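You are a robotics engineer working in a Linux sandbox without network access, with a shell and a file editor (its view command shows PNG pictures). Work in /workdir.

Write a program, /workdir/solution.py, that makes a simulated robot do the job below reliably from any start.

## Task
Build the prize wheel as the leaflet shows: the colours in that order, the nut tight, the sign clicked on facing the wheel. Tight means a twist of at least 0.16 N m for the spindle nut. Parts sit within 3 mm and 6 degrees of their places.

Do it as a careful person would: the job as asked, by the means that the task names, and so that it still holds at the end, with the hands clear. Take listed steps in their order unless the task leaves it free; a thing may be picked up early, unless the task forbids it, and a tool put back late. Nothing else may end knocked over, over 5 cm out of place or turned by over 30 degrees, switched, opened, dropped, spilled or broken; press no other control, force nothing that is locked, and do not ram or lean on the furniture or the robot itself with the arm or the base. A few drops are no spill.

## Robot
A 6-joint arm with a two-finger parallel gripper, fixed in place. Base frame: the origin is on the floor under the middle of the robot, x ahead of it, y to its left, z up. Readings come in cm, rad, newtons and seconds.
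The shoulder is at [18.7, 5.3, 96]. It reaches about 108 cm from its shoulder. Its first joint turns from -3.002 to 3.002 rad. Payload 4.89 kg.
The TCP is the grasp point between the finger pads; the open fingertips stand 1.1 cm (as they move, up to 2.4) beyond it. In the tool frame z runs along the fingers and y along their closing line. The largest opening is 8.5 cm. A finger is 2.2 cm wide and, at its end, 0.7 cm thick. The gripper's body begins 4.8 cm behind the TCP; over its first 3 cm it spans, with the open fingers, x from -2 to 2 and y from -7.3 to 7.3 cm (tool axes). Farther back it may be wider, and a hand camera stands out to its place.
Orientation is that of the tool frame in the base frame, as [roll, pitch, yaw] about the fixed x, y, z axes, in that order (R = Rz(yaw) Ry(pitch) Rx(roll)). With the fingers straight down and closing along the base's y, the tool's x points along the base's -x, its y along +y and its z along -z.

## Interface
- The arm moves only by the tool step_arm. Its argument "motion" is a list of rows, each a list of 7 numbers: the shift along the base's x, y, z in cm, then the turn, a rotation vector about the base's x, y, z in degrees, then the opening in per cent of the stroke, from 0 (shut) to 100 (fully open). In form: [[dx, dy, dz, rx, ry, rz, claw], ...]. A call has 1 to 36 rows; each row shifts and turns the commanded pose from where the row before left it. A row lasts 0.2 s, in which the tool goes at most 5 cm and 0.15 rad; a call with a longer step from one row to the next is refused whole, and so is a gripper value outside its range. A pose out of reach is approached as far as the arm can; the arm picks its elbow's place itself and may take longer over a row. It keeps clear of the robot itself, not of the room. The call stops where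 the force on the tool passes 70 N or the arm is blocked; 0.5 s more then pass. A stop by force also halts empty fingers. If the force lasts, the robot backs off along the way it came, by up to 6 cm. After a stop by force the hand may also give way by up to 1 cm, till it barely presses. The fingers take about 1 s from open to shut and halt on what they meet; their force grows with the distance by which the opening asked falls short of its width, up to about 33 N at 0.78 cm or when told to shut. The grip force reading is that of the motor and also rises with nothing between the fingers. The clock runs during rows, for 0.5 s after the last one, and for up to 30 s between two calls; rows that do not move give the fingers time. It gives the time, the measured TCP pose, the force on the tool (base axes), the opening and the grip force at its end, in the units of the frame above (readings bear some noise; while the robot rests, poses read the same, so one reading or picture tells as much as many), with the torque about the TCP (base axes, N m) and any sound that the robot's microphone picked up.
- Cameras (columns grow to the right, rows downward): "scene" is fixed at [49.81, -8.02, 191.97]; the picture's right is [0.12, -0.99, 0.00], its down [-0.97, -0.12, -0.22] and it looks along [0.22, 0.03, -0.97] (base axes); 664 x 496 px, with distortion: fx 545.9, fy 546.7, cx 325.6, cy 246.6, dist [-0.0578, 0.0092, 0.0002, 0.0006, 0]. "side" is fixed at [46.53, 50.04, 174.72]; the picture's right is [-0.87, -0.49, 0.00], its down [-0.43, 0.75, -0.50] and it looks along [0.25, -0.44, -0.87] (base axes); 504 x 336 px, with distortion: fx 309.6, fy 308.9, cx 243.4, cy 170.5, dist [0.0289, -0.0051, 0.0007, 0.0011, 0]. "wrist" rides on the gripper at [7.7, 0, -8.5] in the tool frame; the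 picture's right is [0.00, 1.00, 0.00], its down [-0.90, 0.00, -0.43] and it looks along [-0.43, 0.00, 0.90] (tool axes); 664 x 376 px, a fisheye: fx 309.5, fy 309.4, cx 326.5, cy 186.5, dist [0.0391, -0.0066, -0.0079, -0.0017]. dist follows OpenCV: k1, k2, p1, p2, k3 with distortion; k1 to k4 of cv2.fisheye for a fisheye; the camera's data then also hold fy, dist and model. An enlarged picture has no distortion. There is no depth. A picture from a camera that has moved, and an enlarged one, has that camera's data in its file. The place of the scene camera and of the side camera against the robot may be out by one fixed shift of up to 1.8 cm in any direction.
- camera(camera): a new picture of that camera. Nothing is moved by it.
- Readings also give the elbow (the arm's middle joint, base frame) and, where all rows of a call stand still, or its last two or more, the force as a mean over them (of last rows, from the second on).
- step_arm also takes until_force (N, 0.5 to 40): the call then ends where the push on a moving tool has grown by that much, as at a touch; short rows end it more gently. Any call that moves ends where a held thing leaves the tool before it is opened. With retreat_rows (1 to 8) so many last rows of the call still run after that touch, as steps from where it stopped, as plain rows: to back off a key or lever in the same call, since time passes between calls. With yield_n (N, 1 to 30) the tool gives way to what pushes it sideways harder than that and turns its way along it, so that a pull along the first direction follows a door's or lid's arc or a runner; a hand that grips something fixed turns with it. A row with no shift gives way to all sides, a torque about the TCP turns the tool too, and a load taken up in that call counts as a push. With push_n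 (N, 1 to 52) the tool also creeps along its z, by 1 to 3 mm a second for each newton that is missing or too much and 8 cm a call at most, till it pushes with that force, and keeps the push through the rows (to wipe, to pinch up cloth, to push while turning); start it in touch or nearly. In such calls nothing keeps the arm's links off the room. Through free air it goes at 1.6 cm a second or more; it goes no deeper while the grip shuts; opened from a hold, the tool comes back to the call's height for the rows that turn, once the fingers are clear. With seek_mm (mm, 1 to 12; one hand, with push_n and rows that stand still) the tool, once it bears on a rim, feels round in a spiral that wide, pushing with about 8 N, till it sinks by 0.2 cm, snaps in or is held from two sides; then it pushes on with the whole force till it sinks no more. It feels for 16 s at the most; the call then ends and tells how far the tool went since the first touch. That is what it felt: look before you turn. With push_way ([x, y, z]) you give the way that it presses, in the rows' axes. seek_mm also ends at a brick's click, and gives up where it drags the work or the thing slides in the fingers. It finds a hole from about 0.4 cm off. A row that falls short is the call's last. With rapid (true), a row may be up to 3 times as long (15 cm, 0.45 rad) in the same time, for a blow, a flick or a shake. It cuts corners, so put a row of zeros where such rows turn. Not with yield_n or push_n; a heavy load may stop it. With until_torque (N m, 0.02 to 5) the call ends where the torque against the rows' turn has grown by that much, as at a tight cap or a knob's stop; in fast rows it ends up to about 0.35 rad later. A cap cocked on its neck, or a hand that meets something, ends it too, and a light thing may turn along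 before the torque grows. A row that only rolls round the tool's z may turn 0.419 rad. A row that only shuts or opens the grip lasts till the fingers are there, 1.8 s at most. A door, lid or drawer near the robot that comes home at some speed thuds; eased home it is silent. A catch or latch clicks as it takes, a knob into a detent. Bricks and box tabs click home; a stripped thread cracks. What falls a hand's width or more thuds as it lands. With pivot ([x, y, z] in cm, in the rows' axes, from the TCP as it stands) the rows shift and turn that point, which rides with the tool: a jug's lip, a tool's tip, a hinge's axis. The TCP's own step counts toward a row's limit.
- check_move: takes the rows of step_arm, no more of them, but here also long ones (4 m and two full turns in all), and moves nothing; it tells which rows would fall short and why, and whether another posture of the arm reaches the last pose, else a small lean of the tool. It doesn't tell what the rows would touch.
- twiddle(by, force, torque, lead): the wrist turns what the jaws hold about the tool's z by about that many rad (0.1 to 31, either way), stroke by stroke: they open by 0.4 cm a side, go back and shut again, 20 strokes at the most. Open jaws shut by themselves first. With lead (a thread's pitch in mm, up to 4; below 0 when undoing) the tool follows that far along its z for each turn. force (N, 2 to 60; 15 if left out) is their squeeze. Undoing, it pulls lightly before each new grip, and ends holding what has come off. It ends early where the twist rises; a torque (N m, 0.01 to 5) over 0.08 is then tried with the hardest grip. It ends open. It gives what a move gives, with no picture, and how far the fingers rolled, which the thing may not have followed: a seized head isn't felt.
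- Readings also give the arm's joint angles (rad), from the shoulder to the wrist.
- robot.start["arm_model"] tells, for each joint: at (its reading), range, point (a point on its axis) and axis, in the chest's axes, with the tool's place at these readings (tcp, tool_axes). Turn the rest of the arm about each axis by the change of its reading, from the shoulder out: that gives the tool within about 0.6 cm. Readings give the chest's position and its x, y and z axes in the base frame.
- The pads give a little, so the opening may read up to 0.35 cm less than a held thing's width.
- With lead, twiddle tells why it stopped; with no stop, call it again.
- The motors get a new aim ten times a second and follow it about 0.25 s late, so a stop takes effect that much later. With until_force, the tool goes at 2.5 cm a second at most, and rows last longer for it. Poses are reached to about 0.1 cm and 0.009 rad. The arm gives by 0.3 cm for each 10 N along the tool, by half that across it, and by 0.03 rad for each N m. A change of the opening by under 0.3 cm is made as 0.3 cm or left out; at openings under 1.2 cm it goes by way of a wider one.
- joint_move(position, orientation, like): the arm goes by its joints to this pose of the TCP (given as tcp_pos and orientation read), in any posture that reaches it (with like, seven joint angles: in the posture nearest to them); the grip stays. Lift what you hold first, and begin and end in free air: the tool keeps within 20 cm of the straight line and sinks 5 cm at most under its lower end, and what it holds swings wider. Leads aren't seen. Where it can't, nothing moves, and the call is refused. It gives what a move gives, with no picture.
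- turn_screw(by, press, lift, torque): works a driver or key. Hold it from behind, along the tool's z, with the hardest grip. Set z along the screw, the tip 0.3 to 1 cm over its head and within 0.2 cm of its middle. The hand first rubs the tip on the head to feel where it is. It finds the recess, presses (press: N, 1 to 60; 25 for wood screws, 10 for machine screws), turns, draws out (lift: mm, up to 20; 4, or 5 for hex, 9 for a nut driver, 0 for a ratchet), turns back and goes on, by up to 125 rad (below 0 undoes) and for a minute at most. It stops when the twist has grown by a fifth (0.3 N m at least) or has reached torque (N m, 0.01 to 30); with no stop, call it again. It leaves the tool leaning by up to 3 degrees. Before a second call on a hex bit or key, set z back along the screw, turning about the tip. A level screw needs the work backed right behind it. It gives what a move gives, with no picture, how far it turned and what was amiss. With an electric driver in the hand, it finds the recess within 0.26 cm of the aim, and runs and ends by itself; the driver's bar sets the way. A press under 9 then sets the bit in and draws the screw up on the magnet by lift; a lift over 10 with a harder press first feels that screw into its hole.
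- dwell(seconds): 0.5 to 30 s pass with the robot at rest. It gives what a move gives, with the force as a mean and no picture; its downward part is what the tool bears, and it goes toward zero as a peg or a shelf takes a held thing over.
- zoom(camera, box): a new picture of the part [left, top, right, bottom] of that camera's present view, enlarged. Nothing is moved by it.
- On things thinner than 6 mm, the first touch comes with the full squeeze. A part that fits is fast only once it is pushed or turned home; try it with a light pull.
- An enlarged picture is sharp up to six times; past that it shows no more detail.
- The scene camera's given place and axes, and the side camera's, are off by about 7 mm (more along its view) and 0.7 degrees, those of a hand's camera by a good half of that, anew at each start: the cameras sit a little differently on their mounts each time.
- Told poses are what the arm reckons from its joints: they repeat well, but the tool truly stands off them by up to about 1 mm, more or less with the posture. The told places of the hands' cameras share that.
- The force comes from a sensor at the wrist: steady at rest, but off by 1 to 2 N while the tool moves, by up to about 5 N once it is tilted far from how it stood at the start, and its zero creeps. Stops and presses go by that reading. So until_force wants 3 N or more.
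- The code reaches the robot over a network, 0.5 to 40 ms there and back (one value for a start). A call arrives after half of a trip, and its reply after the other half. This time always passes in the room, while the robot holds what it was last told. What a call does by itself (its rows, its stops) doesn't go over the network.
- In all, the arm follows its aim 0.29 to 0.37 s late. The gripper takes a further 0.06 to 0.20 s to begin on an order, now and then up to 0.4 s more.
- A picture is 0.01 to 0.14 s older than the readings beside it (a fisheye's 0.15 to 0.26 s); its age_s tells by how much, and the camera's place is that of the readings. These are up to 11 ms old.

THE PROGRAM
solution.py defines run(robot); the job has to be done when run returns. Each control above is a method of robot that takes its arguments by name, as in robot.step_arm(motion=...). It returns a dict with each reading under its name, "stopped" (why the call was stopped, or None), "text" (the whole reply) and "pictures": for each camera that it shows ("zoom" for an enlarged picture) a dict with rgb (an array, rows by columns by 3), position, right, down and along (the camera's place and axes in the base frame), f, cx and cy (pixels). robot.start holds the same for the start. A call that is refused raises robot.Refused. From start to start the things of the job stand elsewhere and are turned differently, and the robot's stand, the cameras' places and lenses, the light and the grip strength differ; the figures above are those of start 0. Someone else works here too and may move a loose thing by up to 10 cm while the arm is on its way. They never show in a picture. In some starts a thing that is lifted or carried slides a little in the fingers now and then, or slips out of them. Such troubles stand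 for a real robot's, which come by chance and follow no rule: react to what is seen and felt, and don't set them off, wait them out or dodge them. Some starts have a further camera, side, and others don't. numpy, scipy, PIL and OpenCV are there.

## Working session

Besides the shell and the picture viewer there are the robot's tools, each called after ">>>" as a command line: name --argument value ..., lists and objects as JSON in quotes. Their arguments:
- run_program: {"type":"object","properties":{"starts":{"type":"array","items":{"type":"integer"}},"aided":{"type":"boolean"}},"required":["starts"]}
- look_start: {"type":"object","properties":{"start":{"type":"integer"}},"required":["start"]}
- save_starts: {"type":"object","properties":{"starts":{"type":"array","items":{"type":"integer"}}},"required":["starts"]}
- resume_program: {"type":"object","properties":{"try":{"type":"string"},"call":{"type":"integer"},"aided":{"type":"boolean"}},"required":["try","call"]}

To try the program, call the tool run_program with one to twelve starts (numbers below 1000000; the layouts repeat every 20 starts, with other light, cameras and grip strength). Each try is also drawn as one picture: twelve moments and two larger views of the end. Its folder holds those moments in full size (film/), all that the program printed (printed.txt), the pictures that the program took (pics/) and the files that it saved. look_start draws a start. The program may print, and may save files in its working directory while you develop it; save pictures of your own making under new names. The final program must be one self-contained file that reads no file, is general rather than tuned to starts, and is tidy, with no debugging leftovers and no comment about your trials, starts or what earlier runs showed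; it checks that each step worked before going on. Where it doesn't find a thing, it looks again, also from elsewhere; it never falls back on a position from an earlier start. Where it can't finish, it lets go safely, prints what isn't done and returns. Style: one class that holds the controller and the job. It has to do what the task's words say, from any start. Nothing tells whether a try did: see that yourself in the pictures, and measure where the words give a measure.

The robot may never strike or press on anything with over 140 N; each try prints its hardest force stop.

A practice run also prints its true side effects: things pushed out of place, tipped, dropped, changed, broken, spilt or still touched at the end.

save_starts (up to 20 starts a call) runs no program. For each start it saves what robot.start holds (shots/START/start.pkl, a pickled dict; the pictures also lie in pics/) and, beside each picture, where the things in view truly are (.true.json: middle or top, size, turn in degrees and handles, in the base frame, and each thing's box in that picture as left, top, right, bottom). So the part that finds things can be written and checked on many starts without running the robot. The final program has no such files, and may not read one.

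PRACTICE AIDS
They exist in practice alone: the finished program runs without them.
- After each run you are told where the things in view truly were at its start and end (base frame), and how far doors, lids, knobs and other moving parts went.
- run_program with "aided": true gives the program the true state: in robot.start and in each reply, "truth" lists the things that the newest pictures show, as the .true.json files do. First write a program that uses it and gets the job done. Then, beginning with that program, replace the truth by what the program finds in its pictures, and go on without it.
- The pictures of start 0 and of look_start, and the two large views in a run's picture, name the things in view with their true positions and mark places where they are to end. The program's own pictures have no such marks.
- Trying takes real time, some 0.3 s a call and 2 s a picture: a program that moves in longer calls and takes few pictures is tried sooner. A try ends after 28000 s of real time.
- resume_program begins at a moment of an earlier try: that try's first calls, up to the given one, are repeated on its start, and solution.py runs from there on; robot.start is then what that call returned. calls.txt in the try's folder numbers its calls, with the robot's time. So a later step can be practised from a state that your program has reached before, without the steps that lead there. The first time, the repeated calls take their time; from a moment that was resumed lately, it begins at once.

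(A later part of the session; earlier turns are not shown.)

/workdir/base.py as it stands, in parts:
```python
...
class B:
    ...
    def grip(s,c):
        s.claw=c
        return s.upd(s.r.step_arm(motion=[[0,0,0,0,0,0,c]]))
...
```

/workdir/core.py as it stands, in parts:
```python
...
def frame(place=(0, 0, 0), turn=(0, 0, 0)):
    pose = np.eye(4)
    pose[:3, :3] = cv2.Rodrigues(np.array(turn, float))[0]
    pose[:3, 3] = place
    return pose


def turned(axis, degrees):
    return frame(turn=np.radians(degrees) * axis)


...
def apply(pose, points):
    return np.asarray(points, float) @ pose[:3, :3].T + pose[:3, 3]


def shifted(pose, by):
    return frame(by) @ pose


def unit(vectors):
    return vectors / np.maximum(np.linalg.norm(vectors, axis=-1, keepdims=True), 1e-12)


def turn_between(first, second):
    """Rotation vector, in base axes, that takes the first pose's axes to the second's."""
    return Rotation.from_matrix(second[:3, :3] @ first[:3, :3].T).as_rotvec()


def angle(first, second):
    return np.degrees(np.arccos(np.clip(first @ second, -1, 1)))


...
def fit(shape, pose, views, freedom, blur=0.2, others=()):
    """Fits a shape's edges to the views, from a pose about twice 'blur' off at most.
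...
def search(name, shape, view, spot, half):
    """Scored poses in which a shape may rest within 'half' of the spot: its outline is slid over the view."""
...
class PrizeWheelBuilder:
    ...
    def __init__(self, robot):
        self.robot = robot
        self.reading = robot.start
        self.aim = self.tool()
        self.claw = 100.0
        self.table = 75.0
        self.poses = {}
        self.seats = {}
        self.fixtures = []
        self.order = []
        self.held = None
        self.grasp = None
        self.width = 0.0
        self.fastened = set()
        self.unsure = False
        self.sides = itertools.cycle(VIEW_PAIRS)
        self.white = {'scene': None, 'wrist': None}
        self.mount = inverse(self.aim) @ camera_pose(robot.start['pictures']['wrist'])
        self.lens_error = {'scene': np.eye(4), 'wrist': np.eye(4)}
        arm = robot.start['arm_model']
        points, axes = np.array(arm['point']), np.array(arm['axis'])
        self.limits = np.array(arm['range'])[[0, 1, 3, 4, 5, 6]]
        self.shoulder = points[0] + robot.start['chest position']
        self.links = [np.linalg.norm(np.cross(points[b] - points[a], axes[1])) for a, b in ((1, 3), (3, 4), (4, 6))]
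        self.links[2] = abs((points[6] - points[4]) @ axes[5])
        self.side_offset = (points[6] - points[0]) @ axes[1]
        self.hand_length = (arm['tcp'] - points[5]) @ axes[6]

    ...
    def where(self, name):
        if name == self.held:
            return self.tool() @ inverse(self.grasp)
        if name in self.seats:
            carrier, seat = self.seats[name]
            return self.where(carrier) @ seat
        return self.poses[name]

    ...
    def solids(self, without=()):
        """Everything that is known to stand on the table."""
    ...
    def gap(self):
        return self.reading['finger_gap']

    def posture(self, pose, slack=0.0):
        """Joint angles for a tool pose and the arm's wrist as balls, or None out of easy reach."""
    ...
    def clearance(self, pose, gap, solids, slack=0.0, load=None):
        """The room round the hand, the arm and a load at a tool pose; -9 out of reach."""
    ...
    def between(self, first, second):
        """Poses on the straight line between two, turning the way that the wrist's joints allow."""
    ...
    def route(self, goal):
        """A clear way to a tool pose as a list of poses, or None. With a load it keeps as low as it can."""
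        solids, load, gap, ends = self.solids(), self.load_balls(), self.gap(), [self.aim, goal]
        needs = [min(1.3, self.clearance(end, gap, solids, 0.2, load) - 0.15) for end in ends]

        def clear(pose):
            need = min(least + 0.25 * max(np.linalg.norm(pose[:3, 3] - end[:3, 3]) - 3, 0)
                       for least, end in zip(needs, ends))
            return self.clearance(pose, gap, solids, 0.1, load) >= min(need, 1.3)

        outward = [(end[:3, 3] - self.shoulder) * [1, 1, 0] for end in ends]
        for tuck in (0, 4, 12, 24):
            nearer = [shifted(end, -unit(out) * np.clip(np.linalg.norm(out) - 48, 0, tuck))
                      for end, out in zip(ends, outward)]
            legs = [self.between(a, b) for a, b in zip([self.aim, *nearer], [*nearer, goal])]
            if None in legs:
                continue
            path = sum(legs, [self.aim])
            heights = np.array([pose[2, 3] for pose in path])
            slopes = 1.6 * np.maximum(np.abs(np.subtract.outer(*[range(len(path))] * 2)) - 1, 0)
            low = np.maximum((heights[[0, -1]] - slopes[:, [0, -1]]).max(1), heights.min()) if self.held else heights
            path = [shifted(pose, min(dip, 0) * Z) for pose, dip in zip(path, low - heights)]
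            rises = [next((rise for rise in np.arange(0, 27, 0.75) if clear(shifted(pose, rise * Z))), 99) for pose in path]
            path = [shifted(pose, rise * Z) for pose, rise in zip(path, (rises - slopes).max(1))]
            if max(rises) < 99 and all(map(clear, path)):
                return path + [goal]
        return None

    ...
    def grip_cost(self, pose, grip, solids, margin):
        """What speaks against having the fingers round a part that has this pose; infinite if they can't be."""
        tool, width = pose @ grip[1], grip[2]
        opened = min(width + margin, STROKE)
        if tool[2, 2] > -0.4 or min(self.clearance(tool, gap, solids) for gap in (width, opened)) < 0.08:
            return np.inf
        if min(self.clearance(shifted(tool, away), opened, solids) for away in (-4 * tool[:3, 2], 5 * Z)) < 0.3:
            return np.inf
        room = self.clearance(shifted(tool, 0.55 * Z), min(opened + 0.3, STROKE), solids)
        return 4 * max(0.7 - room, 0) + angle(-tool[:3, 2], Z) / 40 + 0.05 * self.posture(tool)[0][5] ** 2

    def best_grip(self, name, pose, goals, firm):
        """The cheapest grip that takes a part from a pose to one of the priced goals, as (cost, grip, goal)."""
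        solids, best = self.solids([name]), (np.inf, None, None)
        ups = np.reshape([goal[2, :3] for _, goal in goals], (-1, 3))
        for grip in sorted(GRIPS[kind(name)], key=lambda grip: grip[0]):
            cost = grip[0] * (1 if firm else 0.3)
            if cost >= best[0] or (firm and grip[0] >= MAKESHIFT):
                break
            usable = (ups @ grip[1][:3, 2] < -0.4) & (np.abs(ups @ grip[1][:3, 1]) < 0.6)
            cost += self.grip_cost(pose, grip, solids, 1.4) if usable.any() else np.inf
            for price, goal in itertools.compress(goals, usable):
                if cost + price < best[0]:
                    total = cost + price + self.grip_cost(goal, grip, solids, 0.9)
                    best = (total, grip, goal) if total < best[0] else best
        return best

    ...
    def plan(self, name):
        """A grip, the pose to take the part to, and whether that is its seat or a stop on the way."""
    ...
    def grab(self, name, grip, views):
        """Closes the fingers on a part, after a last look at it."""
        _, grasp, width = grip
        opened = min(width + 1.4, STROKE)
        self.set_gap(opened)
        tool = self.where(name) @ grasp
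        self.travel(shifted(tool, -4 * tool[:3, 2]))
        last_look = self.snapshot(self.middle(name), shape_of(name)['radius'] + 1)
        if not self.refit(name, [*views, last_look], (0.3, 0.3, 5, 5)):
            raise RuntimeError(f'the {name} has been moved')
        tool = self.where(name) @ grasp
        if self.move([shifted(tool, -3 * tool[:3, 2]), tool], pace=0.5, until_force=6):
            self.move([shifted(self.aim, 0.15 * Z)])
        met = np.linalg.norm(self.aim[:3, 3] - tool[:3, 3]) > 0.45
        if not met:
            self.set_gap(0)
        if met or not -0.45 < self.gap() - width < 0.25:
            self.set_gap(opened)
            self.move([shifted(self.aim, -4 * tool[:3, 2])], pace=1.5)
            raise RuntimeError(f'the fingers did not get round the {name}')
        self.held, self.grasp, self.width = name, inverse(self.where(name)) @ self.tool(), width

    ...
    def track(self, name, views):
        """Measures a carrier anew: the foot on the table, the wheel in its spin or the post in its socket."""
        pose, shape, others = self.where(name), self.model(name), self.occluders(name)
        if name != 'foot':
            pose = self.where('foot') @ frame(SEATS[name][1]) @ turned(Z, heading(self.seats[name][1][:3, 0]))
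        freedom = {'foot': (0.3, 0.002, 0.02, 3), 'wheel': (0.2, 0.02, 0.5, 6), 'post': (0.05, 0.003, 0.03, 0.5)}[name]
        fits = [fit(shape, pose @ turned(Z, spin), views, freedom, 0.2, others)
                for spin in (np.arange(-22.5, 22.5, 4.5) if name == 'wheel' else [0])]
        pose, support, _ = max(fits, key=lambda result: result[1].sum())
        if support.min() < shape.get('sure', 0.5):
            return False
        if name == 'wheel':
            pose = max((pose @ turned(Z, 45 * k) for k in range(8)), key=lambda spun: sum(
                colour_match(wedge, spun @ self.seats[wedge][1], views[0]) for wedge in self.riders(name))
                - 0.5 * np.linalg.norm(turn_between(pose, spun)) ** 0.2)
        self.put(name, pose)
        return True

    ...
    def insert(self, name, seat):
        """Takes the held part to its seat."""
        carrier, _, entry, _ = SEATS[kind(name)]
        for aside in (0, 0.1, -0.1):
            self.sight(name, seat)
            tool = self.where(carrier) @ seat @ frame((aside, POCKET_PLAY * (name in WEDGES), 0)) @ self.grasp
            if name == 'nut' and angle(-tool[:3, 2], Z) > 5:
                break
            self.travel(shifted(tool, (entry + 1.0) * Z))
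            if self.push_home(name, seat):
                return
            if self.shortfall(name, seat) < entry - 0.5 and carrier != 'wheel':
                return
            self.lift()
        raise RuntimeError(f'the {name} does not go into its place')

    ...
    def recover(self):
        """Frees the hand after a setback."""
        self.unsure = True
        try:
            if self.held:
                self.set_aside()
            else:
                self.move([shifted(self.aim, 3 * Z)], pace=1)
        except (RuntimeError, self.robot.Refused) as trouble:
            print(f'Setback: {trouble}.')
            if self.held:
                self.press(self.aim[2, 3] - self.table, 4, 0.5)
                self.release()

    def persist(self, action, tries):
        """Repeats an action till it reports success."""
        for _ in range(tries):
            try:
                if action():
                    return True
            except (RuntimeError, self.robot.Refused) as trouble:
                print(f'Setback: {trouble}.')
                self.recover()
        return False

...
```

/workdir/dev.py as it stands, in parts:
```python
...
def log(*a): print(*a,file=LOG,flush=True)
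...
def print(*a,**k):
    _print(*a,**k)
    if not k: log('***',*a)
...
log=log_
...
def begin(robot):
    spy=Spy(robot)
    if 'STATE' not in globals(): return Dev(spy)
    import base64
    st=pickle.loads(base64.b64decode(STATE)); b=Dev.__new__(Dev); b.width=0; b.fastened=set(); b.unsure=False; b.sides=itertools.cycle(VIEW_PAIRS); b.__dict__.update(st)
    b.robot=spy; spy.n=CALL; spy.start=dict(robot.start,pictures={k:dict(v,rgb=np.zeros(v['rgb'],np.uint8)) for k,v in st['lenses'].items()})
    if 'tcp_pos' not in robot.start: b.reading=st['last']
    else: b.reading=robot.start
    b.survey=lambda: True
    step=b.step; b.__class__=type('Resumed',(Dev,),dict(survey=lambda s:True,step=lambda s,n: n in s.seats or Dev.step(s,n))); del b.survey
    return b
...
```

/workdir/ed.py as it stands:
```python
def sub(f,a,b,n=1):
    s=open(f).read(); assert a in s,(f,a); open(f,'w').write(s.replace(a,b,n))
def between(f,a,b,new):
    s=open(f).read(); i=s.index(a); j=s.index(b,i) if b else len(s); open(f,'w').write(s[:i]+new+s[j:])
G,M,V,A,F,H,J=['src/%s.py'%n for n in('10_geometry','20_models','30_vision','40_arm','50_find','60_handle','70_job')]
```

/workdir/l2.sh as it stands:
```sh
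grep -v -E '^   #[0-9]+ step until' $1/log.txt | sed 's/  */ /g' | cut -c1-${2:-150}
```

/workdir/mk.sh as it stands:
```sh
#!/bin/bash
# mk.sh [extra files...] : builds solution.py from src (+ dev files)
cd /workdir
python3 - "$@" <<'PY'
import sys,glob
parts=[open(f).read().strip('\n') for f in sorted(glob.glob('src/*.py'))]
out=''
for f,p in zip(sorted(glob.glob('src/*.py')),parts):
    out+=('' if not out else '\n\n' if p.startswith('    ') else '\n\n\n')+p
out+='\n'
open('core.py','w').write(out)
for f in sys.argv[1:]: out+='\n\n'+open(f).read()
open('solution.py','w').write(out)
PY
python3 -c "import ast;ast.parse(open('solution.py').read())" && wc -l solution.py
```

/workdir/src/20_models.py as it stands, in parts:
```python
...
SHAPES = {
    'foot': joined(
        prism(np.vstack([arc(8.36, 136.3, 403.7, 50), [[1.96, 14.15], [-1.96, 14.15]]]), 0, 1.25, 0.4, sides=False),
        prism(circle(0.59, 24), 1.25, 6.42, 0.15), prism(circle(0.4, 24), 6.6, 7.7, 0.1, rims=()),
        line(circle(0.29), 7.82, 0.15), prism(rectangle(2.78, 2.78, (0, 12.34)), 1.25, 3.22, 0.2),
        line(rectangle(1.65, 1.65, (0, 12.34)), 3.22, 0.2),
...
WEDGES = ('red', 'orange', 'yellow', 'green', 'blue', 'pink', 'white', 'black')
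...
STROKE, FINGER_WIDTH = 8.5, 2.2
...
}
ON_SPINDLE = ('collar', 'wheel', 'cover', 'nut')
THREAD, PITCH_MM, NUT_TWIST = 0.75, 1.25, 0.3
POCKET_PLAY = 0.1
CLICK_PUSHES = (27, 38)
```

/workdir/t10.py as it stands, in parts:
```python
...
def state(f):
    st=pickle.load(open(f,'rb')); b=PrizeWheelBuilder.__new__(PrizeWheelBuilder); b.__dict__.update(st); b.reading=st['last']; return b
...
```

```bash
cd /workdir && cat > t20.py <<'E'
import re,glob,numpy as np
W='red white blue yellow green pink black orange'.split()
rows=[]
for d in sorted(glob.glob('runs/02[01367]_start*')+glob.glob('runs/032_start*')):
    if d.endswith('020_start1'): continue
    new=int(d[5:8])>=26
    axle=None; att=0; last=None
    for l in open(d+'/log.txt'):
        l=re.sub(r' +',' ',l)
        m=re.search(r'located wheel \S+ \[([^\]]*)\]',l)
        if m: axle=np.array(m[1].split(),float)
        if re.match(r'#\d+ step',l): att=0
        m=re.search(r'load (\w+).*err \[([^\]]*)\]',l)
        if m: el=np.array(m[2].split(),float)
        m=re.search(r'track wheel.*err \[([^\]]*)\]',l)
        if m: ew=np.array(m[1].split(),float)
        m=re.search(r'until_force=5 p \[([^\]]*)\]',l)
        if m and last is None: last=np.array(m[1].split(),float)
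        m=re.search(r'pushed (\w+) (\w+) short (\S+)',l)
        if m:
            if m[1] in W and last is not None:
                r=(last-axle)[:2]; r/=np.linalg.norm(r); t=np.array([r[1],-r[0]])
                e=(ew-el)[:2]
                rows.append((e@r+0.1*new, e@t+(0,.1,-.1)[att%3]*new, float(m[3]), m[2]=='True', new)); att+=1
            last=None
R=np.array(rows,float); print(len(R))
for lo in np.arange(-.25,.35,.05):
    s=R[(R[:,0]>=lo)&(R[:,0]<lo+.05)]
    if len(s): print('radial %.2f n %d fail %.2f'%(lo+.025,len(s),1-s[:,3].mean()), np.round(s[s[:,3]==0][:,1],2))
for lo in np.arange(-.25,.35,.05):
    s=R[(R[:,1]>=lo)&(R[:,1]<lo+.05)]
    if len(s): print('tang %.2f n %d fail %.2f'%(lo+.025,len(s),1-s[:,3].mean()))
s=R[:,0]-.1*R[:,4]; print(s.mean(),s.std())
E
python3 t20.py
```

```text
226
radial -0.18 n 1 fail 0.00 []
radial -0.13 n 1 fail 1.00 [0.02]
radial -0.08 n 4 fail 0.00 []
radial -0.03 n 11 fail 0.18 [0.04 0.02]
radial 0.02 n 42 fail 0.10 [-0.03 -0.06  0.07 -0.01]
radial 0.07 n 50 fail 0.00 []
radial 0.12 n 43 fail 0.07 [0.07 0.03 0.04]
radial 0.17 n 44 fail 0.25 [-0.01  0.08 -0.05 -0.02  0.12  0.11 -0.13  0.07  0.07  0.05 -0.08]
radial 0.22 n 23 fail 0.43 [-0.04  0.11 -0.08  0.    0.17 -0.06  0.1   0.02  0.11  0.1 ]
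radial 0.27 n 6 fail 0.50 [-0.1   0.12  0.08]
tang -0.18 n 2 fail 0.00
tang -0.13 n 4 fail 0.25
tang -0.08 n 25 fail 0.24
tang -0.03 n 69 fail 0.07
tang 0.02 n 76 fail 0.11
tang 0.07 n 37 fail 0.22
tang 0.12 n 12 fail 0.50
tang 0.17 n 1 fail 1.00
0.05221633216760305 0.0600532952450799
```

```bash
cd /workdir && python3 - <<'E'
from ed import *
sub(M,"POCKET_PLAY = 0.1\n","POCKET_PLAY = 0.03\nDITHERS = ((0, 0), (0, -0.1), (0, 0.1), (0.1, 0), (-0.1, 0))\n")
sub(H,"for aside in (0, 0.1, -0.1):","for aside, out in DITHERS:")
sub(H,"frame((aside, POCKET_PLAY * (name in WEDGES), 0))","frame((aside, out + POCKET_PLAY * (name in WEDGES), 0))")
E
./mk.sh; cat t10.py; ls runs/032_start30/*.pkl | head
```

```text
1560 solution.py
import pickle,sys,time
from core import *
np.set_printoptions(precision=2,suppress=True,linewidth=200)
def state(f):
    st=pickle.load(open(f,'rb')); b=PrizeWheelBuilder.__new__(PrizeWheelBuilder); b.__dict__.update(st); b.reading=st['last']; return b
if __name__=='__main__':
    import glob
    b=state(sorted(glob.glob('runs/017_start0/state*.pkl'))[-1])
    p=b.where('sign'); print(p, b.middle('sign'),b.free_spots('sign'))
    sol=b.solids(['sign'])
    for g in GRIPS['sign']:
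        t=p@g[1]
        if t[2,2]<-.4: print('%.1f'%g[0],t[:3,3],t[:3,2],t[:3,0],'%.2f %.2f'%(b.clearance(t,g[2],sol),b.clearance(t,g[2]+1.4,sol)),b.grip_cost(p,g,sol,1.4)) if b.clearance(t,g[2],sol)>-9 else None
    t0=time.time(); g,goal,fin=b.plan('sign'); print(g,goal,fin,time.time()-t0)
    b.poses['sign']=goal
    t0=time.time(); g,goal,fin=b.plan('sign'); print(g,goal,fin,time.time()-t0,b.poses['sign']@g[1],goal@g[1])
runs/032_start30/state039.pkl
runs/032_start30/state057.pkl
runs/032_start30/state061.pkl
runs/032_start30/state078.pkl
runs/032_start30/state082.pkl
runs/032_start30/state099.pkl
runs/032_start30/state103.pkl
runs/032_start30/state109.pkl
runs/032_start30/state119.pkl
runs/032_start30/state129.pkl
```

```bash
cd /workdir && cat > t21.py <<'E'
from t10 import *
b=state('runs/032_start30/state109.pkl')
g,goal,fin=b.plan('white'); print(g[0],g[2],fin)
tool=b.where('white')@g[1]; print(tool); pre=shifted(tool,-4*tool[:3,2])
b.reading=dict(b.reading,finger_gap=g[2]+1.4)
sol=b.solids()
print('post',b.posture(pre),b.clearance(pre,b.gap(),sol))
print('aim',b.aim,b.posture(b.aim)[0])
print(b.route(pre) is None)
for r in np.arange(0,12,1.): print(r,b.clearance(shifted(pre,r*Z),b.gap(),sol,0.1))
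path=b.between(b.aim,pre)
for p in path: print(p[:3,3],[round(b.clearance(shifted(p,r*Z),b.gap(),sol,0.1),1) for r in (0,2,4,8,12,20)])
E
python3 t21.py
```

```text
0.0 1.19 True
[[  0.95   0.32  -0.    87.47]
 [  0.32  -0.95   0.01 -36.98]
 [  0.    -0.01  -1.    78.5 ]
 [  0.     0.     0.     1.  ]]
post (array([-0.58,  1.2 ,  0.48,  1.68,  1.56,  2.24]), array([[ 87.53, -37.25, 106.7 ,   6.  ],
       [ 87.53, -37.27, 108.7 ,   6.  ],
       [ 79.16, -31.79, 106.77,   6.  ],
       [ 75.49, -37.39, 106.77,   6.  ],
       [ 71.83, -43.  , 106.77,   6.  ],
       [ 64.34, -38.11, 107.79,   6.  ],
       [ 56.86, -33.22, 108.81,   6.  ]])) 0.8012786821493236
aim [[ -0.87   0.4    0.28  87.67]
 [  0.38   0.92  -0.12 -35.46]
 [ -0.31  -0.    -0.95  94.19]
 [  0.     0.     0.     1.  ]] [-0.57  0.88  0.92  2.11  1.52 -0.16]
True
0.0 0.8012786821493236
1.0 0.8016688121505879
2.0 0.8020589421518558
3.0 0.8024490721531201
4.0 0.8028392021543844
5.0 0.8032293321556487
6.0 0.8036194621569166
7.0 0.8040095921581809
8.0 0.8043997221594452
9.0 0.8047898521607095
10.0 0.8051799821619774
11.0 -9.0
[ 87.66 -35.53  93.66] [np.float64(2.5), np.float64(2.5), np.float64(2.5), np.float64(2.5), np.float64(2.5), np.float64(2.5)]
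[ 87.65 -35.6   93.13] [np.float64(2.4), np.float64(2.5), np.float64(2.5), np.float64(2.5), np.float64(2.5), np.float64(2.5)]
[ 87.64 -35.67  92.6 ] [np.float64(1.8), np.float64(2.5), np.float64(2.5), np.float64(2.5), np.float64(2.5), np.float64(2.5)]
[ 87.64 -35.74  92.06] [np.float64(1.9), np.float64(2.3), np.float64(2.5), np.float64(2.5), np.float64(2.5), np.float64(2.5)]
[ 87.63 -35.81  91.53] [np.float64(1.3), np.float64(2.3), np.float64(2.5), np.float64(2.5), np.float64(2.5), np.float64(2.5)]
[ 87.62 -35.89  91.  ] [np.float64(1.8), np.float64(1.8), np.float64(2.5), np.float64(2.5), np.float64(2.5), -9.0]
[ 87.61 -35.96  90.47] [np.float64(2.3), np.float64(2.3), np.float64(2.5), np.float64(2.5), np.float64(2.5), -9.0]
[ 87.6  -36.03  89.94] [np.float64(2.5), np.float64(2.5), np.float64(2.5), np.float64(2.5), np.float64(2.5), -9.0]
[ 87.59 -36.1   89.41] [np.float64(2.5), np.float64(2.5), np.float64(2.5), np.float64(2.5), np.float64(2.5), -9.0]
[ 87.58 -36.17  88.87] [np.float64(2.3), np.float64(2.5), np.float64(2.5), np.float64(2.5), np.float64(2.5), -9.0]
[ 87.57 -36.24  88.34] [np.float64(1.2), np.float64(2.2), np.float64(2.5), np.float64(2.5), np.float64(2.5), -9.0]
[ 87.57 -36.31  87.81] [np.float64(0.1), np.float64(1.1), np.float64(2.1), np.float64(2.5), np.float64(2.5), -9.0]
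[ 87.56 -36.38  87.28] [np.float64(-1.0), np.float64(-0.0), np.float64(1.0), np.float64(2.5), np.float64(2.5), -9.0]
[ 87.55 -36.45  86.75] [np.float64(-1.7), np.float64(-1.1), np.float64(-0.1), np.float64(1.9), np.float64(2.5), -9.0]
[ 87.54 -36.52  86.22] [np.float64(-1.1), np.float64(-1.1), np.float64(-1.1), np.float64(0.8), np.float64(2.5), -9.0]
[ 87.53 -36.59  85.68] [np.float64(-1.5), np.float64(-1.2), np.float64(-0.3), np.float64(0.3), np.float64(2.3), -9.0]
[ 87.52 -36.67  85.15] [np.float64(-1.4), np.float64(-0.9), np.float64(-0.9), np.float64(0.6), np.float64(2.5), -9.0]
[ 87.51 -36.74  84.62] [np.float64(-1.9), np.float64(-1.6), np.float64(-0.6), np.float64(-0.2), np.float64(2.2), -9.0]
[ 87.5  -36.81  84.09] [np.float64(-1.4), np.float64(-1.4), np.float64(-1.4), np.float64(0.2), np.float64(1.9), -9.0]
[ 87.5  -36.88  83.56] [np.float64(-0.7), np.float64(-0.7), np.float64(-0.7), np.float64(-0.7), np.float64(1.4), -9.0]
[ 87.49 -36.95  83.03] [np.float64(0.0), np.float64(0.0), np.float64(0.0), np.float64(0.0), -9.0, -9.0]
[ 87.48 -37.02  82.5 ] [np.float64(0.8), np.float64(0.8), np.float64(0.8), np.float64(0.8), -9.0, -9.0]
```

```bash
cd /workdir && cat >> t21.py <<'E'
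print(b.where('leaflet'), apply(b.where('leaflet'),SHAPES['leaflet']['hull']))
out=unit((pre[:3,3]-b.shoulder)*[1,1,0])
for d in np.arange(0,25,2.): print(d,[round(float(b.clearance(shifted(pre,r*Z-d*out),b.gap(),sol,0.1)),1) for r in (0,2,4,8,12,20,26)])
E
python3 t21.py | tail -26
```

```text
[ 87.49 -36.95  83.03] [np.float64(0.0), np.float64(0.0), np.float64(0.0), np.float64(0.0), -9.0, -9.0]
[ 87.48 -37.02  82.5 ] [np.float64(0.8), np.float64(0.8), np.float64(0.8), np.float64(0.8), -9.0, -9.0]
[[-0.11  0.49 -0.87 83.87]
 [-0.99 -0.06  0.1  -6.26]
 [ 0.    0.87  0.49 75.66]
 [ 0.    0.    0.    1.  ]] [[ 86.49  14.38  75.5 ]
 [ 81.77 -26.95  75.52]
 [ 96.43 -28.62 101.64]
 [101.15  12.72 101.62]
 [ 86.23  14.41  75.65]
 [ 81.51 -26.92  75.67]
 [ 96.17 -28.59 101.79]
 [100.89  12.75 101.77]]
0.0 [0.8, 0.8, 0.8, 0.8, -9.0, -9.0, -9.0]
2.0 [0.2, 0.2, 0.2, 0.2, 1.2, -9.0, -9.0]
4.0 [-0.4, -0.4, -0.4, 0.4, 2.1, 2.5, -9.0]
6.0 [-1.0, -0.9, 0.1, 1.3, 2.5, 2.5, 2.5]
8.0 [-0.2, 0.7, 0.8, 2.5, 2.5, 2.5, 2.5]
10.0 [0.5, 1.5, 2.4, 2.5, 2.5, 2.5, 2.5]
12.0 [1.8, 2.1, 2.5, 2.5, 2.5, 2.5, 2.5]
14.0 [2.5, 2.5, 2.5, 2.5, 2.5, 2.5, 2.5]
16.0 [2.5, 2.5, 2.5, 2.5, 2.5, 2.5, 2.5]
18.0 [2.5, 2.5, 2.5, 2.5, 2.5, 2.5, 2.5]
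20.0 [2.5, 2.5, 2.5, 2.5, 2.5, 2.5, 2.5]
22.0 [2.5, 2.5, 2.5, 2.5, 2.5, 2.5, 2.5]
24.0 [2.5, 2.5, 2.5, 2.5, 2.5, 2.5, 2.5]
```

```bash
cd /workdir && python3 - <<'E'
from ed import *
sub(A,"""        for tuck in (0, 4, 12, 24):
            nearer = [shifted(end, -unit(out) * np.clip(np.linalg.norm(out) - 48, 0, tuck))
                      for end, out in zip(ends, outward)]
""","""        for tuck, veer in ((0, 0), (4, 0), (12, 0), (24, 0), (12, 60), (12, -60), (24, 45), (24, -45)):
            nearer = [shifted(end, -apply(turned(Z, veer), unit(out)) * np.clip(np.linalg.norm(out) - 48, 0, tuck))
                      for end, out in zip(ends, outward)]
""")
sub(H,"""        if min(self.clearance(shifted(tool, away), opened, solids) for away in (-4 * tool[:3, 2], 5 * Z)) < 0.3:
            return np.inf
        room = self.clearance(shifted(tool, 0.55 * Z), min(opened + 0.3, STROKE), solids)
        return 4 * max(0.7 - room, 0) + angle(-tool[:3, 2], Z) / 40 + 0.05 * self.posture(tool)[0][5] ** 2
""","""        way_in = min(self.clearance(shifted(tool, away), opened, solids) for away in (-4 * tool[:3, 2], 5 * Z))
        if way_in < 0.3:
            return np.inf
        room = self.clearance(shifted(tool, 0.55 * Z), min(opened + 0.3, STROKE), solids)
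        return (4 * max(0.7 - room, 0) + 0.4 * max(2 - way_in, 0) + angle(-tool[:3, 2], Z) / 40
                + 0.05 * self.posture(tool)[0][5] ** 2)
""")
sub(H,"""            cost += self.grip_cost(pose, grip, solids, 1.4) if usable.any() else np.inf
""","""            cost += self.grip_cost(pose, grip, solids, 1.4) if usable.any() else np.inf
            cost += 0.6 * sum(np.linalg.norm(turn_between(grip[1], grasp)) < 0.35 for grasp in self.failed_grasps)
""")
sub(H,"""        _, grasp, width = grip
        opened = min(width + 1.4, STROKE)
""","""        _, grasp, width = grip
        self.grasp, opened = grasp, min(width + 1.4, STROKE)
""")
sub(A,"""        self.grasp = None
""","""        self.grasp = None
        self.failed_grasps = []
""")
sub(J,"""        self.unsure = True
        try:""","""        self.unsure = True
        self.failed_grasps += [] if self.grasp is None else [self.grasp]
        try:""")
sub(J,"""        \"\"\"Repeats an action till it reports success.\"\"\"
""","""        \"\"\"Repeats an action till it reports success.\"\"\"
        self.grasp, self.failed_grasps = None, []
""")
sub('dev.py',"b.width=0;","b.width=0; b.failed_grasps=[];")
sub('t10.py',"b.__dict__.update(st)","b.failed_grasps=[]; b.__dict__.update(st)")
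E
./mk.sh; cat > t21.py <<'E'
from t10 import *
b=state('runs/032_start30/state109.pkl')
for k in range(5):
    g,goal,fin=b.plan('white')
    tool=b.where('white')@g[1]; pre=shifted(tool,-4*tool[:3,2])
    b.reading=dict(b.reading,finger_gap=g[2]+1.4)
    t0=time.time(); print(g[0],g[2],fin,tool[:3,0],tool[:3,2],b.clearance(pre,b.gap(),b.solids()),b.route(pre) is not None,time.time()-t0)
    b.failed_grasps.append(g[1])
E
python3 t21.py
```

```text
1566 solution.py
0.075 1.19 True [ 1.    0.06 -0.  ] [-0.    0.01 -1.  ] 1.6152698661253546 True 0.04865241050720215
0.6 1.19 True [-0.75  0.66  0.01] [-0.    0.01 -1.  ] 2.2287466118354295 True 0.0072171688079833984
0.375 1.19 True [ 0.55 -0.83 -0.01] [-0.    0.01 -1.  ] 2.5 True 0.016139507293701172
0.525 1.19 True [ 0.06 -1.   -0.01] [-0.    0.01 -1.  ] 2.5 True 0.013888120651245117
0.075 1.19 True [ 1.    0.06 -0.  ] [-0.    0.01 -1.  ] 1.6152698661253546 True 0.048418283462524414
```

```bash
cd /workdir && bash l2.sh runs/032_start20 190 | grep -E "foot|post|seek" ; grep -h "track foot" runs/032_start*/log.txt | sed 's/  */ /g' | awk '{print}' | grep -v -E '\] \[ ?-?0\. ?-?0\. ?-?0\.[0-4]? ?\] err' | head -20; ls runs/032_start20/*.jpg | grep -E "foot|post"
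```

```text
 #29 located foot 0.64 [79.8 -1.4 78.9] err [-0.11 -0.01 -0.04] tilt 0.1/0 
 #54 track foot True [0.73] moved [ 0.07 0.02 -0. ] [ 0. -0. -0.] err [-0.03 0. -0.13] tilt 0.0/0
 #75 track foot True [0.81] moved [0.03 0.02 0. ] [0. 0. 3.4] err [-0.01 0.19 -0.13] tilt 0.0/0
 #298 track foot True [0.83] moved [-0.04 -0.02 -0. ] [ 0. -0. -0.2] err [-0.05 0.16 -0.13] tilt 0.0/0
 #320 track foot True [0.83] moved [ 0. 0.01 -0. ] [ 0. -0. 0.9] err [-0.05 0.22 -0.13] tilt 0.1/0
#332 step post t=839
 #336 located post 0.73 [67. 16.4 80.1] err [-0.03 -0.02 -0.08] tilt 0.5/0 
 #344 load post [0.61 0.93] moved [-0.14 -0.06 -0. ] [ 0.6 -0.8 -0.4] err [-0.21 -0.01 0.09] tilt 1.0/1
 #345 track foot True [0.68] moved [0.01 0.01 0. ] [ 0. 0. -1.5] err [-0.03 0.15 -0.13] tilt 0.1/0
 #349 step push_n=12 seek_mm=3 p [89.4 -0.96 82.51] f [-0.6 0.1 1.2] gap 1.6 | the tool went since the first touch: [-0.04, -0.41, -1.99] stopped in row 3: it sank and bears again, or is hel
 #351 step push_n=12 seek_mm=3 p [89.24 -1.13 82.52] f [0.3 1.5 1.6] gap 1.6 | the tool went since the first touch: [-0.17, -0.16, -0.02] stopped in row 3: it sank and bears again, or is hel
 #352 step push_n=12 seek_mm=3 p [88.99 -0.98 82.51] f [ 3. -2.1 8.6] gap 1.6 | the tool went since the first touch: [-0.23, 0.12, 0.01]
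 #352 pushed post True short 0.16
#354 step post t=904
 #358 located post 0.84 [89.3 -1.1 80.4] err [-0.11 0. -0.14] tilt 1.3/0 aside 0.57 above -0.04 turn 3.0
 seat post [0.27 0.85] before [ 0.57 -0.04 3. ] after [ 0.57 -0.04 3. ]
 #366 load post [0.54 0.91] moved [ 0.15 0.05 -0.02] [-0. -1. 0.4] err [ 0.04 -0.05 -0.13] tilt 1.1/2
 #367 track foot True [0.78] moved [ 0.03 -0.01 0. ] [ 0. 0. -2.7] err [ 0. 0. -0.13] tilt 0.1/0
 #369 pushed post True short -0.06
#371 step post t=929
 #375 located post 0.84 [89.3 -1.1 80.4] err [ 0. 0.04 -0.09] tilt 0.7/0 aside 0.06 above 0.01 turn 0.9
 seat post [0.84 0.85] before [0.06 0.01 0.87] after [0.04 0.01 0.64]
 #388 track post True [0.86] moved [0.01 0.02 0. ] [-0. 0. 0.1] err [ 0.05 0.02 -0.1 ] tilt 0.1/0
 #396 track post True [0.86 0.94] moved [-0.09 0.04 -0. ] [ 0. -0. 0.1] err [-0.04 0.05 -0.1 ] tilt 0.1/0
 #443 track post True [0.86] moved [ 0.08 -0.07 0. ] [-0. -0. -1.2] err [ 0.04 -0.02 -0.1 ] tilt 0.1/0
 #452 track post True [0.78 0.85] moved [0.04 0.01 0. ] [0. 0. 0.6] err [-0.02 -0.01 -0.1 ] tilt 0.1/0
 #75 track foot True [0.81] moved [0.03 0.02 0. ] [0. 0. 3.4] err [-0.01 0.19 -0.13] tilt 0.0/0
 #320 track foot True [0.83] moved [ 0. 0.01 -0. ] [ 0. -0. 0.9] err [-0.05 0.22 -0.13] tilt 0.1/0
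 #345 track foot True [0.68] moved [0.01 0.01 0. ] [ 0. 0. -1.5] err [-0.03 0.15 -0.13] tilt 0.1/0
 #367 track foot True [0.78] moved [ 0.03 -0.01 0. ] [ 0. 0. -2.7] err [ 0. 0. -0.13] tilt 0.1/0
 #74 track foot True [0.85] moved [ 0. -0.02 0. ] [-0. 0. 0.6] err [ 0.07 -0.01 -0.08] tilt 0.0/0
 #73 track foot True [0.82] moved [-0. 0.03 0. ] [0. 0. 2.9] err [ 0.04 0.24 -0.1 ] tilt 0.0/0
 #316 track foot True [0.83] moved [ 0.02 -0.02 -0. ] [ 0. -0. -3.] err [ 0.09 0.07 -0.1 ] tilt 0.0/0
 #74 track foot True [0.85] moved [ 0.08 -0.03 0. ] [-0. 0. -1.2] err [ 0.05 -0.15 -0.1 ] tilt 0.0/0
 #287 track foot True [0.79] moved [-0. 0.02 -0. ] [-0. -0. 0.8] err [ 0.05 -0.09 -0.11] tilt 0.0/0
 #74 track foot True [0.88] moved [ 0.06 -0.01 0. ] [ 0. 0. -0.5] err [ 0.11 -0.02 -0. ] tilt 0.0/0
 #324 track foot True [0.82] moved [ 0. -0.03 -0. ] [ 0. -0. 0.7] err [ 0.09 -0.02 -0. ] tilt 0.0/0
 #74 track foot True [0.83] moved [ 0.07 -0.04 -0. ] [0. 0. 1.1] err [ 0.1 0.05 -0.1 ] tilt 0.0/0
 #263 track foot True [0.77] moved [-0.03 0.02 -0. ] [ 0. -0. -0.9] err [ 0.09 0.03 -0.1 ] tilt 0.0/0
 #74 track foot True [0.81] moved [0.07 0.01 0. ] [0. 0. 1.4] err [-0.03 0.04 -0.05] tilt 0.0/0
 #269 track foot True [0.84] moved [-0.02 0. 0. ] [ 0. 0. -1.5] err [-0.05 -0.03 -0.05] tilt 0.0/0
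runs/032_start20/d029_loc_foot.jpg
runs/032_start20/d054_track_foot.jpg
runs/032_start20/d075_track_foot.jpg
runs/032_start20/d298_track_foot.jpg
runs/032_start20/d320_track_foot.jpg
runs/032_start20/d336_loc_post.jpg
runs/032_start20/d339_refit_post.jpg
runs/032_start20/d344_load_post.jpg
runs/032_start20/d345_track_foot.jpg
runs/032_start20/d358_loc_post.jpg
runs/032_start20/d361_refit_post.jpg
runs/032_start20/d366_load_post.jpg
runs/032_start20/d367_track_foot.jpg
runs/032_start20/d375_loc_post.jpg
runs/032_start20/d388_track_post.jpg
runs/032_start20/d396_track_post.jpg
runs/032_start20/d443_track_post.jpg
runs/032_start20/d452_track_post.jpg
```

```bash
cd /workdir && cat mont.py | head -20; python3 mont.py a.jpg 4 0.6 runs/032_start20/d075_track_foot.jpg runs/032_start20/d320_track_foot.jpg runs/032_start20/d345_track_foot.jpg runs/032_start20/d367_track_foot.jpg; ls v | tail -3
```

```text
import sys, cv2, numpy as np
def mont(files, out, cols=2, scale=1.0):
    ims=[cv2.imread(f) if isinstance(f,str) else f for f in files]
    ims=[cv2.resize(i,None,fx=scale,fy=scale,interpolation=cv2.INTER_AREA if scale<1 else cv2.INTER_CUBIC) for i in ims]
    h=max(i.shape[0] for i in ims); w=max(i.shape[1] for i in ims)
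    rows=(len(ims)+cols-1)//cols
    M=np.zeros((rows*h,cols*w,3),np.uint8)
    for k,i in enumerate(ims):
        M[k//cols*h:k//cols*h+i.shape[0],k%cols*w:k%cols*w+i.shape[1]]=i
    cv2.imwrite(out,M)
if __name__=='__main__':
    mont(sys.argv[4:],sys.argv[1],int(sys.argv[2]),float(sys.argv[3]))
bad24.jpg
bad33.jpg
c.png
```

View /workdir/a.jpg

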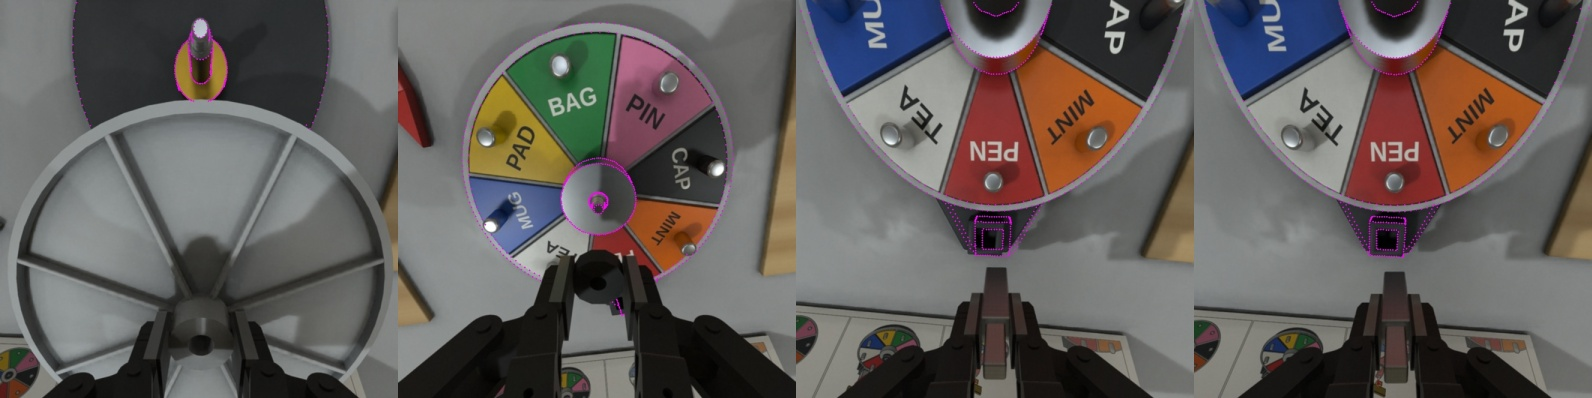

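```bash
cd /workdir && python3 - <<'E'
from ed import *
between(H,"        freedom = {'foot': (0.3, 0.002, 0.02, 3)","        if support.min() < shape.get('sure', 0.5):","""        freedom, spins = PLAY[name]
        fits = [fit(shape, pose @ turned(Z, spin), views, freedom, 0.2, others) for spin in spins]
        if name == 'foot':
            # Only the tab shows the foot's turn, and it is often hidden: a new turn has to fit clearly better.
            unturned, support, information = fit(shape, pose, views, (*freedom[:3], 0.01), 0.2, others)
            fits.append((unturned, support + 0.025, information))
        pose, support, _ = max(fits, key=lambda result: result[1].sum())
""")
sub(M,"ON_SPINDLE =","""# For each carrier: its freedom in a fit, and the turns from which fits start.
PLAY = {'foot': ((0.3, 0.002, 0.02, 3), range(-6, 7, 2)), 'wheel': ((0.2, 0.02, 0.5, 6), np.arange(-22.5, 22.5, 4.5)),
        'post': ((0.05, 0.003, 0.03, 0.5), [0])}
ON_SPINDLE =""")
E
./mk.sh dev.py; bash l2.sh runs/032_start36 190 | sed -n '/step post/,/step arrow/p';  bash l2.sh runs/032_start36 190 | sed -n '/#127 step white/,/step blue/p'; ls runs/032_start36/*.jpg | grep -E "post|d1[456]"
```

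```text
1694 solution.py
#357 step post t=871
 #361 located post 0.66 [67.1 21.4 80.1] err [ 0.14 0. -0.08] tilt 0.3/0 
 #369 load post [0.8 0.92] moved [ 0.02 0.04 -0.01] [-0.4 0.1 -0.7] err [ 0.12 -0.02 -0.11] tilt 0.4/0
 #370 track foot True [0.84] moved [ 0.04 -0.01 -0. ] [-0. -0. -0.2] err [ 0.12 -0.03 -0.01] tilt 0.0/0
 #372 pushed post True short -0.08
#374 step post t=899
 #376 recognise post False [85.29 2.3 80.53] 2.5 err [ 0.09 -0.1 0.03] tilt 0.0/0
 #380 hunt post False err [ 0.09 -0.1 0.03] tilt 0.0/0 11s
 #382 recognise post True [85.29 2.3 80.53] 12 err [ 0.24 -0.12 -0.07] tilt 4.2/0
 #384 located post 0.64 [85.4 2.4 80.5] err [ 0.18 -0.03 0.01] tilt 1.1/0 aside 0.12 above -0.01 turn 3.1
 seat post [0.68 0.68] before [ 0.12 -0.01 3.08] after [0.08 0. 2.1 ]
#384 step arrow t=927
#127 step white t=258
 #131 located white 0.90 [ 85.2 -23.3 77.3] err [ 0.03 -0.05 -0.03] tilt 0.4/0 
 #138 step p [ 84.95 -15.12 84.15] f [ 0.4 -0.5 -0.7] gap 0.0 | stopped in row 5: the held thing left the tool; the commanded pose is now the measured one
*** Setback: the white has slipped out of the fingers.
#139 step white t=277
 #143 hunt white True err [-7.12 13.02 0.56] tilt 173.7/0 20s
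 #149 recognise white True [ 82.79 -14.86 76.37] 12 err [ 0.18 -0.08 -0.47] tilt 5.1/0
 #151 located white 0.70 [ 84.9 -21.7 77.3] err [0.06 0.01 0. ] tilt 0.3/0 
 #158 step p [ 83.62 -10.3 85.31] f [ 0.5 -0.6 -0.9] gap 0.0 | stopped in row 6: the held thing left the tool; the commanded pose is now the measured one
*** Setback: the white has slipped out of the fingers.
#159 step white t=329
 #163 hunt white True err [ 0.19 -0.07 -0.35] tilt 3.0/0 27s
 #167 located white 0.82 [ 83.8 -14.3 76.3] err [ 0.11 -0.03 -0.05] tilt 0.4/0 
 #175 load white [0.71 0.8 ] moved [-0.01 0.02 0.02] [0.1 0.2 0.1] err [-0. 0.03 -0.02] tilt 0.3/0
 #176 track wheel True [0.77] moved [-0.02 -0.01 -0. ] [-0.2 -0.2 0.2] err [ 0.02 -0.06 0.03] tilt 0.3/0
 #178 pushed white True short -0.27
#180 step white t=384
 #184 located white 0.89 [80. -5. 79.7] err [ 0.03 -0. -0.08] tilt 0.6/0 aside 0.01 above -0.07 turn 0.6
 #184 track wheel True [0.73 0.76] moved [0. 0.04 0.01] [0.2 0.1 0.1] err [ 0.03 -0.03 0.04] tilt 0.3/0
 seat white [0.89 0.89] before [ 0.05 -0.07 0.45] after [ 0.05 -0.03 0.59]
#184 step blue t=388
runs/032_start36/d143_hunt_white.jpg
runs/032_start36/d149_rec_white.jpg
runs/032_start36/d151_loc_white.jpg
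runs/032_start36/d154_refit_white.jpg
runs/032_start36/d163_hunt_white.jpg
runs/032_start36/d167_loc_white.jpg
runs/032_start36/d361_loc_post.jpg
runs/032_start36/d364_refit_post.jpg
runs/032_start36/d369_load_post.jpg
runs/032_start36/d376_rec_post.jpg
runs/032_start36/d380_hunt_post.jpg
runs/032_start36/d382_rec_post.jpg
runs/032_start36/d384_loc_post.jpg
runs/032_start36/d397_track_post.jpg
runs/032_start36/d405_track_post.jpg
runs/032_start36/d436_track_post.jpg
runs/032_start36/d445_track_post.jpg
```

```bash
cd /workdir && R=runs/032_start36; python3 mont.py a.jpg 3 0.75 $R/d143_hunt_white.jpg $R/d149_rec_white.jpg $R/d361_loc_post.jpg $R/d376_rec_post.jpg $R/d382_rec_post.jpg $R/d384_loc_post.jpg; for n in post collar cover nut arrow sign foot wheel; do echo -n "$n: "; grep -h "located $n" runs/032_start*/log.txt | awk '{printf "%s ",$4}'; echo; done;  echo wedges; grep -hE "located (red|white|blue|yellow|green|pink|black|orange)" runs/032_start*/log.txt | awk '{print $4,$3}' | sort | head -24 | tr '\n' ' '
```

```text
post: 0.73 0.84 0.84 0.76 0.84 0.74 0.75 0.67 0.77 0.66 0.64 0.80 0.81 0.78 0.73 0.78 0.69 
collar: 0.96 0.92 0.98 0.90 0.97 0.76 0.94 0.86 0.92 0.96 0.98 0.97 0.87 0.97 0.92 0.93 0.82 0.95 0.96 
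cover: 0.92 0.95 0.83 0.97 0.90 0.89 0.89 0.96 0.85 0.83 0.89 0.97 0.86 0.96 0.84 0.92 
nut: 0.95 0.96 0.97 0.97 0.93 0.95 0.94 0.97 0.90 0.94 0.92 0.96 0.96 0.90 0.94 0.98 
arrow: 0.88 0.89 0.87 0.77 0.86 0.86 0.79 0.77 0.87 0.84 0.74 0.86 0.81 0.86 0.85 0.87 0.79 
sign: 0.88 0.88 0.88 0.91 0.85 0.83 0.93 0.85 0.76 0.83 0.87 0.81 0.89 0.84 0.79 0.83 0.91 0.85 0.84 0.78 0.86 0.87 0.83 0.84 0.87 0.88 0.85 0.86 
foot: 0.64 0.66 0.62 0.54 0.64 0.61 0.64 0.62 0.62 
wheel: 0.98 0.96 0.96 0.96 0.98 0.97 0.96 0.92 0.96 0.97 0.97 0.96 0.97 0.96 0.96 0.97 0.97 0.95 
wedges
0.58 green 0.63 green 0.65 green 0.67 green 0.67 red 0.70 black 0.70 black 0.70 orange 0.70 white 0.71 blue 0.71 orange 0.71 red 0.72 red 0.72 red 0.73 blue 0.73 orange 0.73 orange 0.73 red 0.73 yellow 0.74 black 0.74 black 0.74 green 0.74 green 0.74 green 
```

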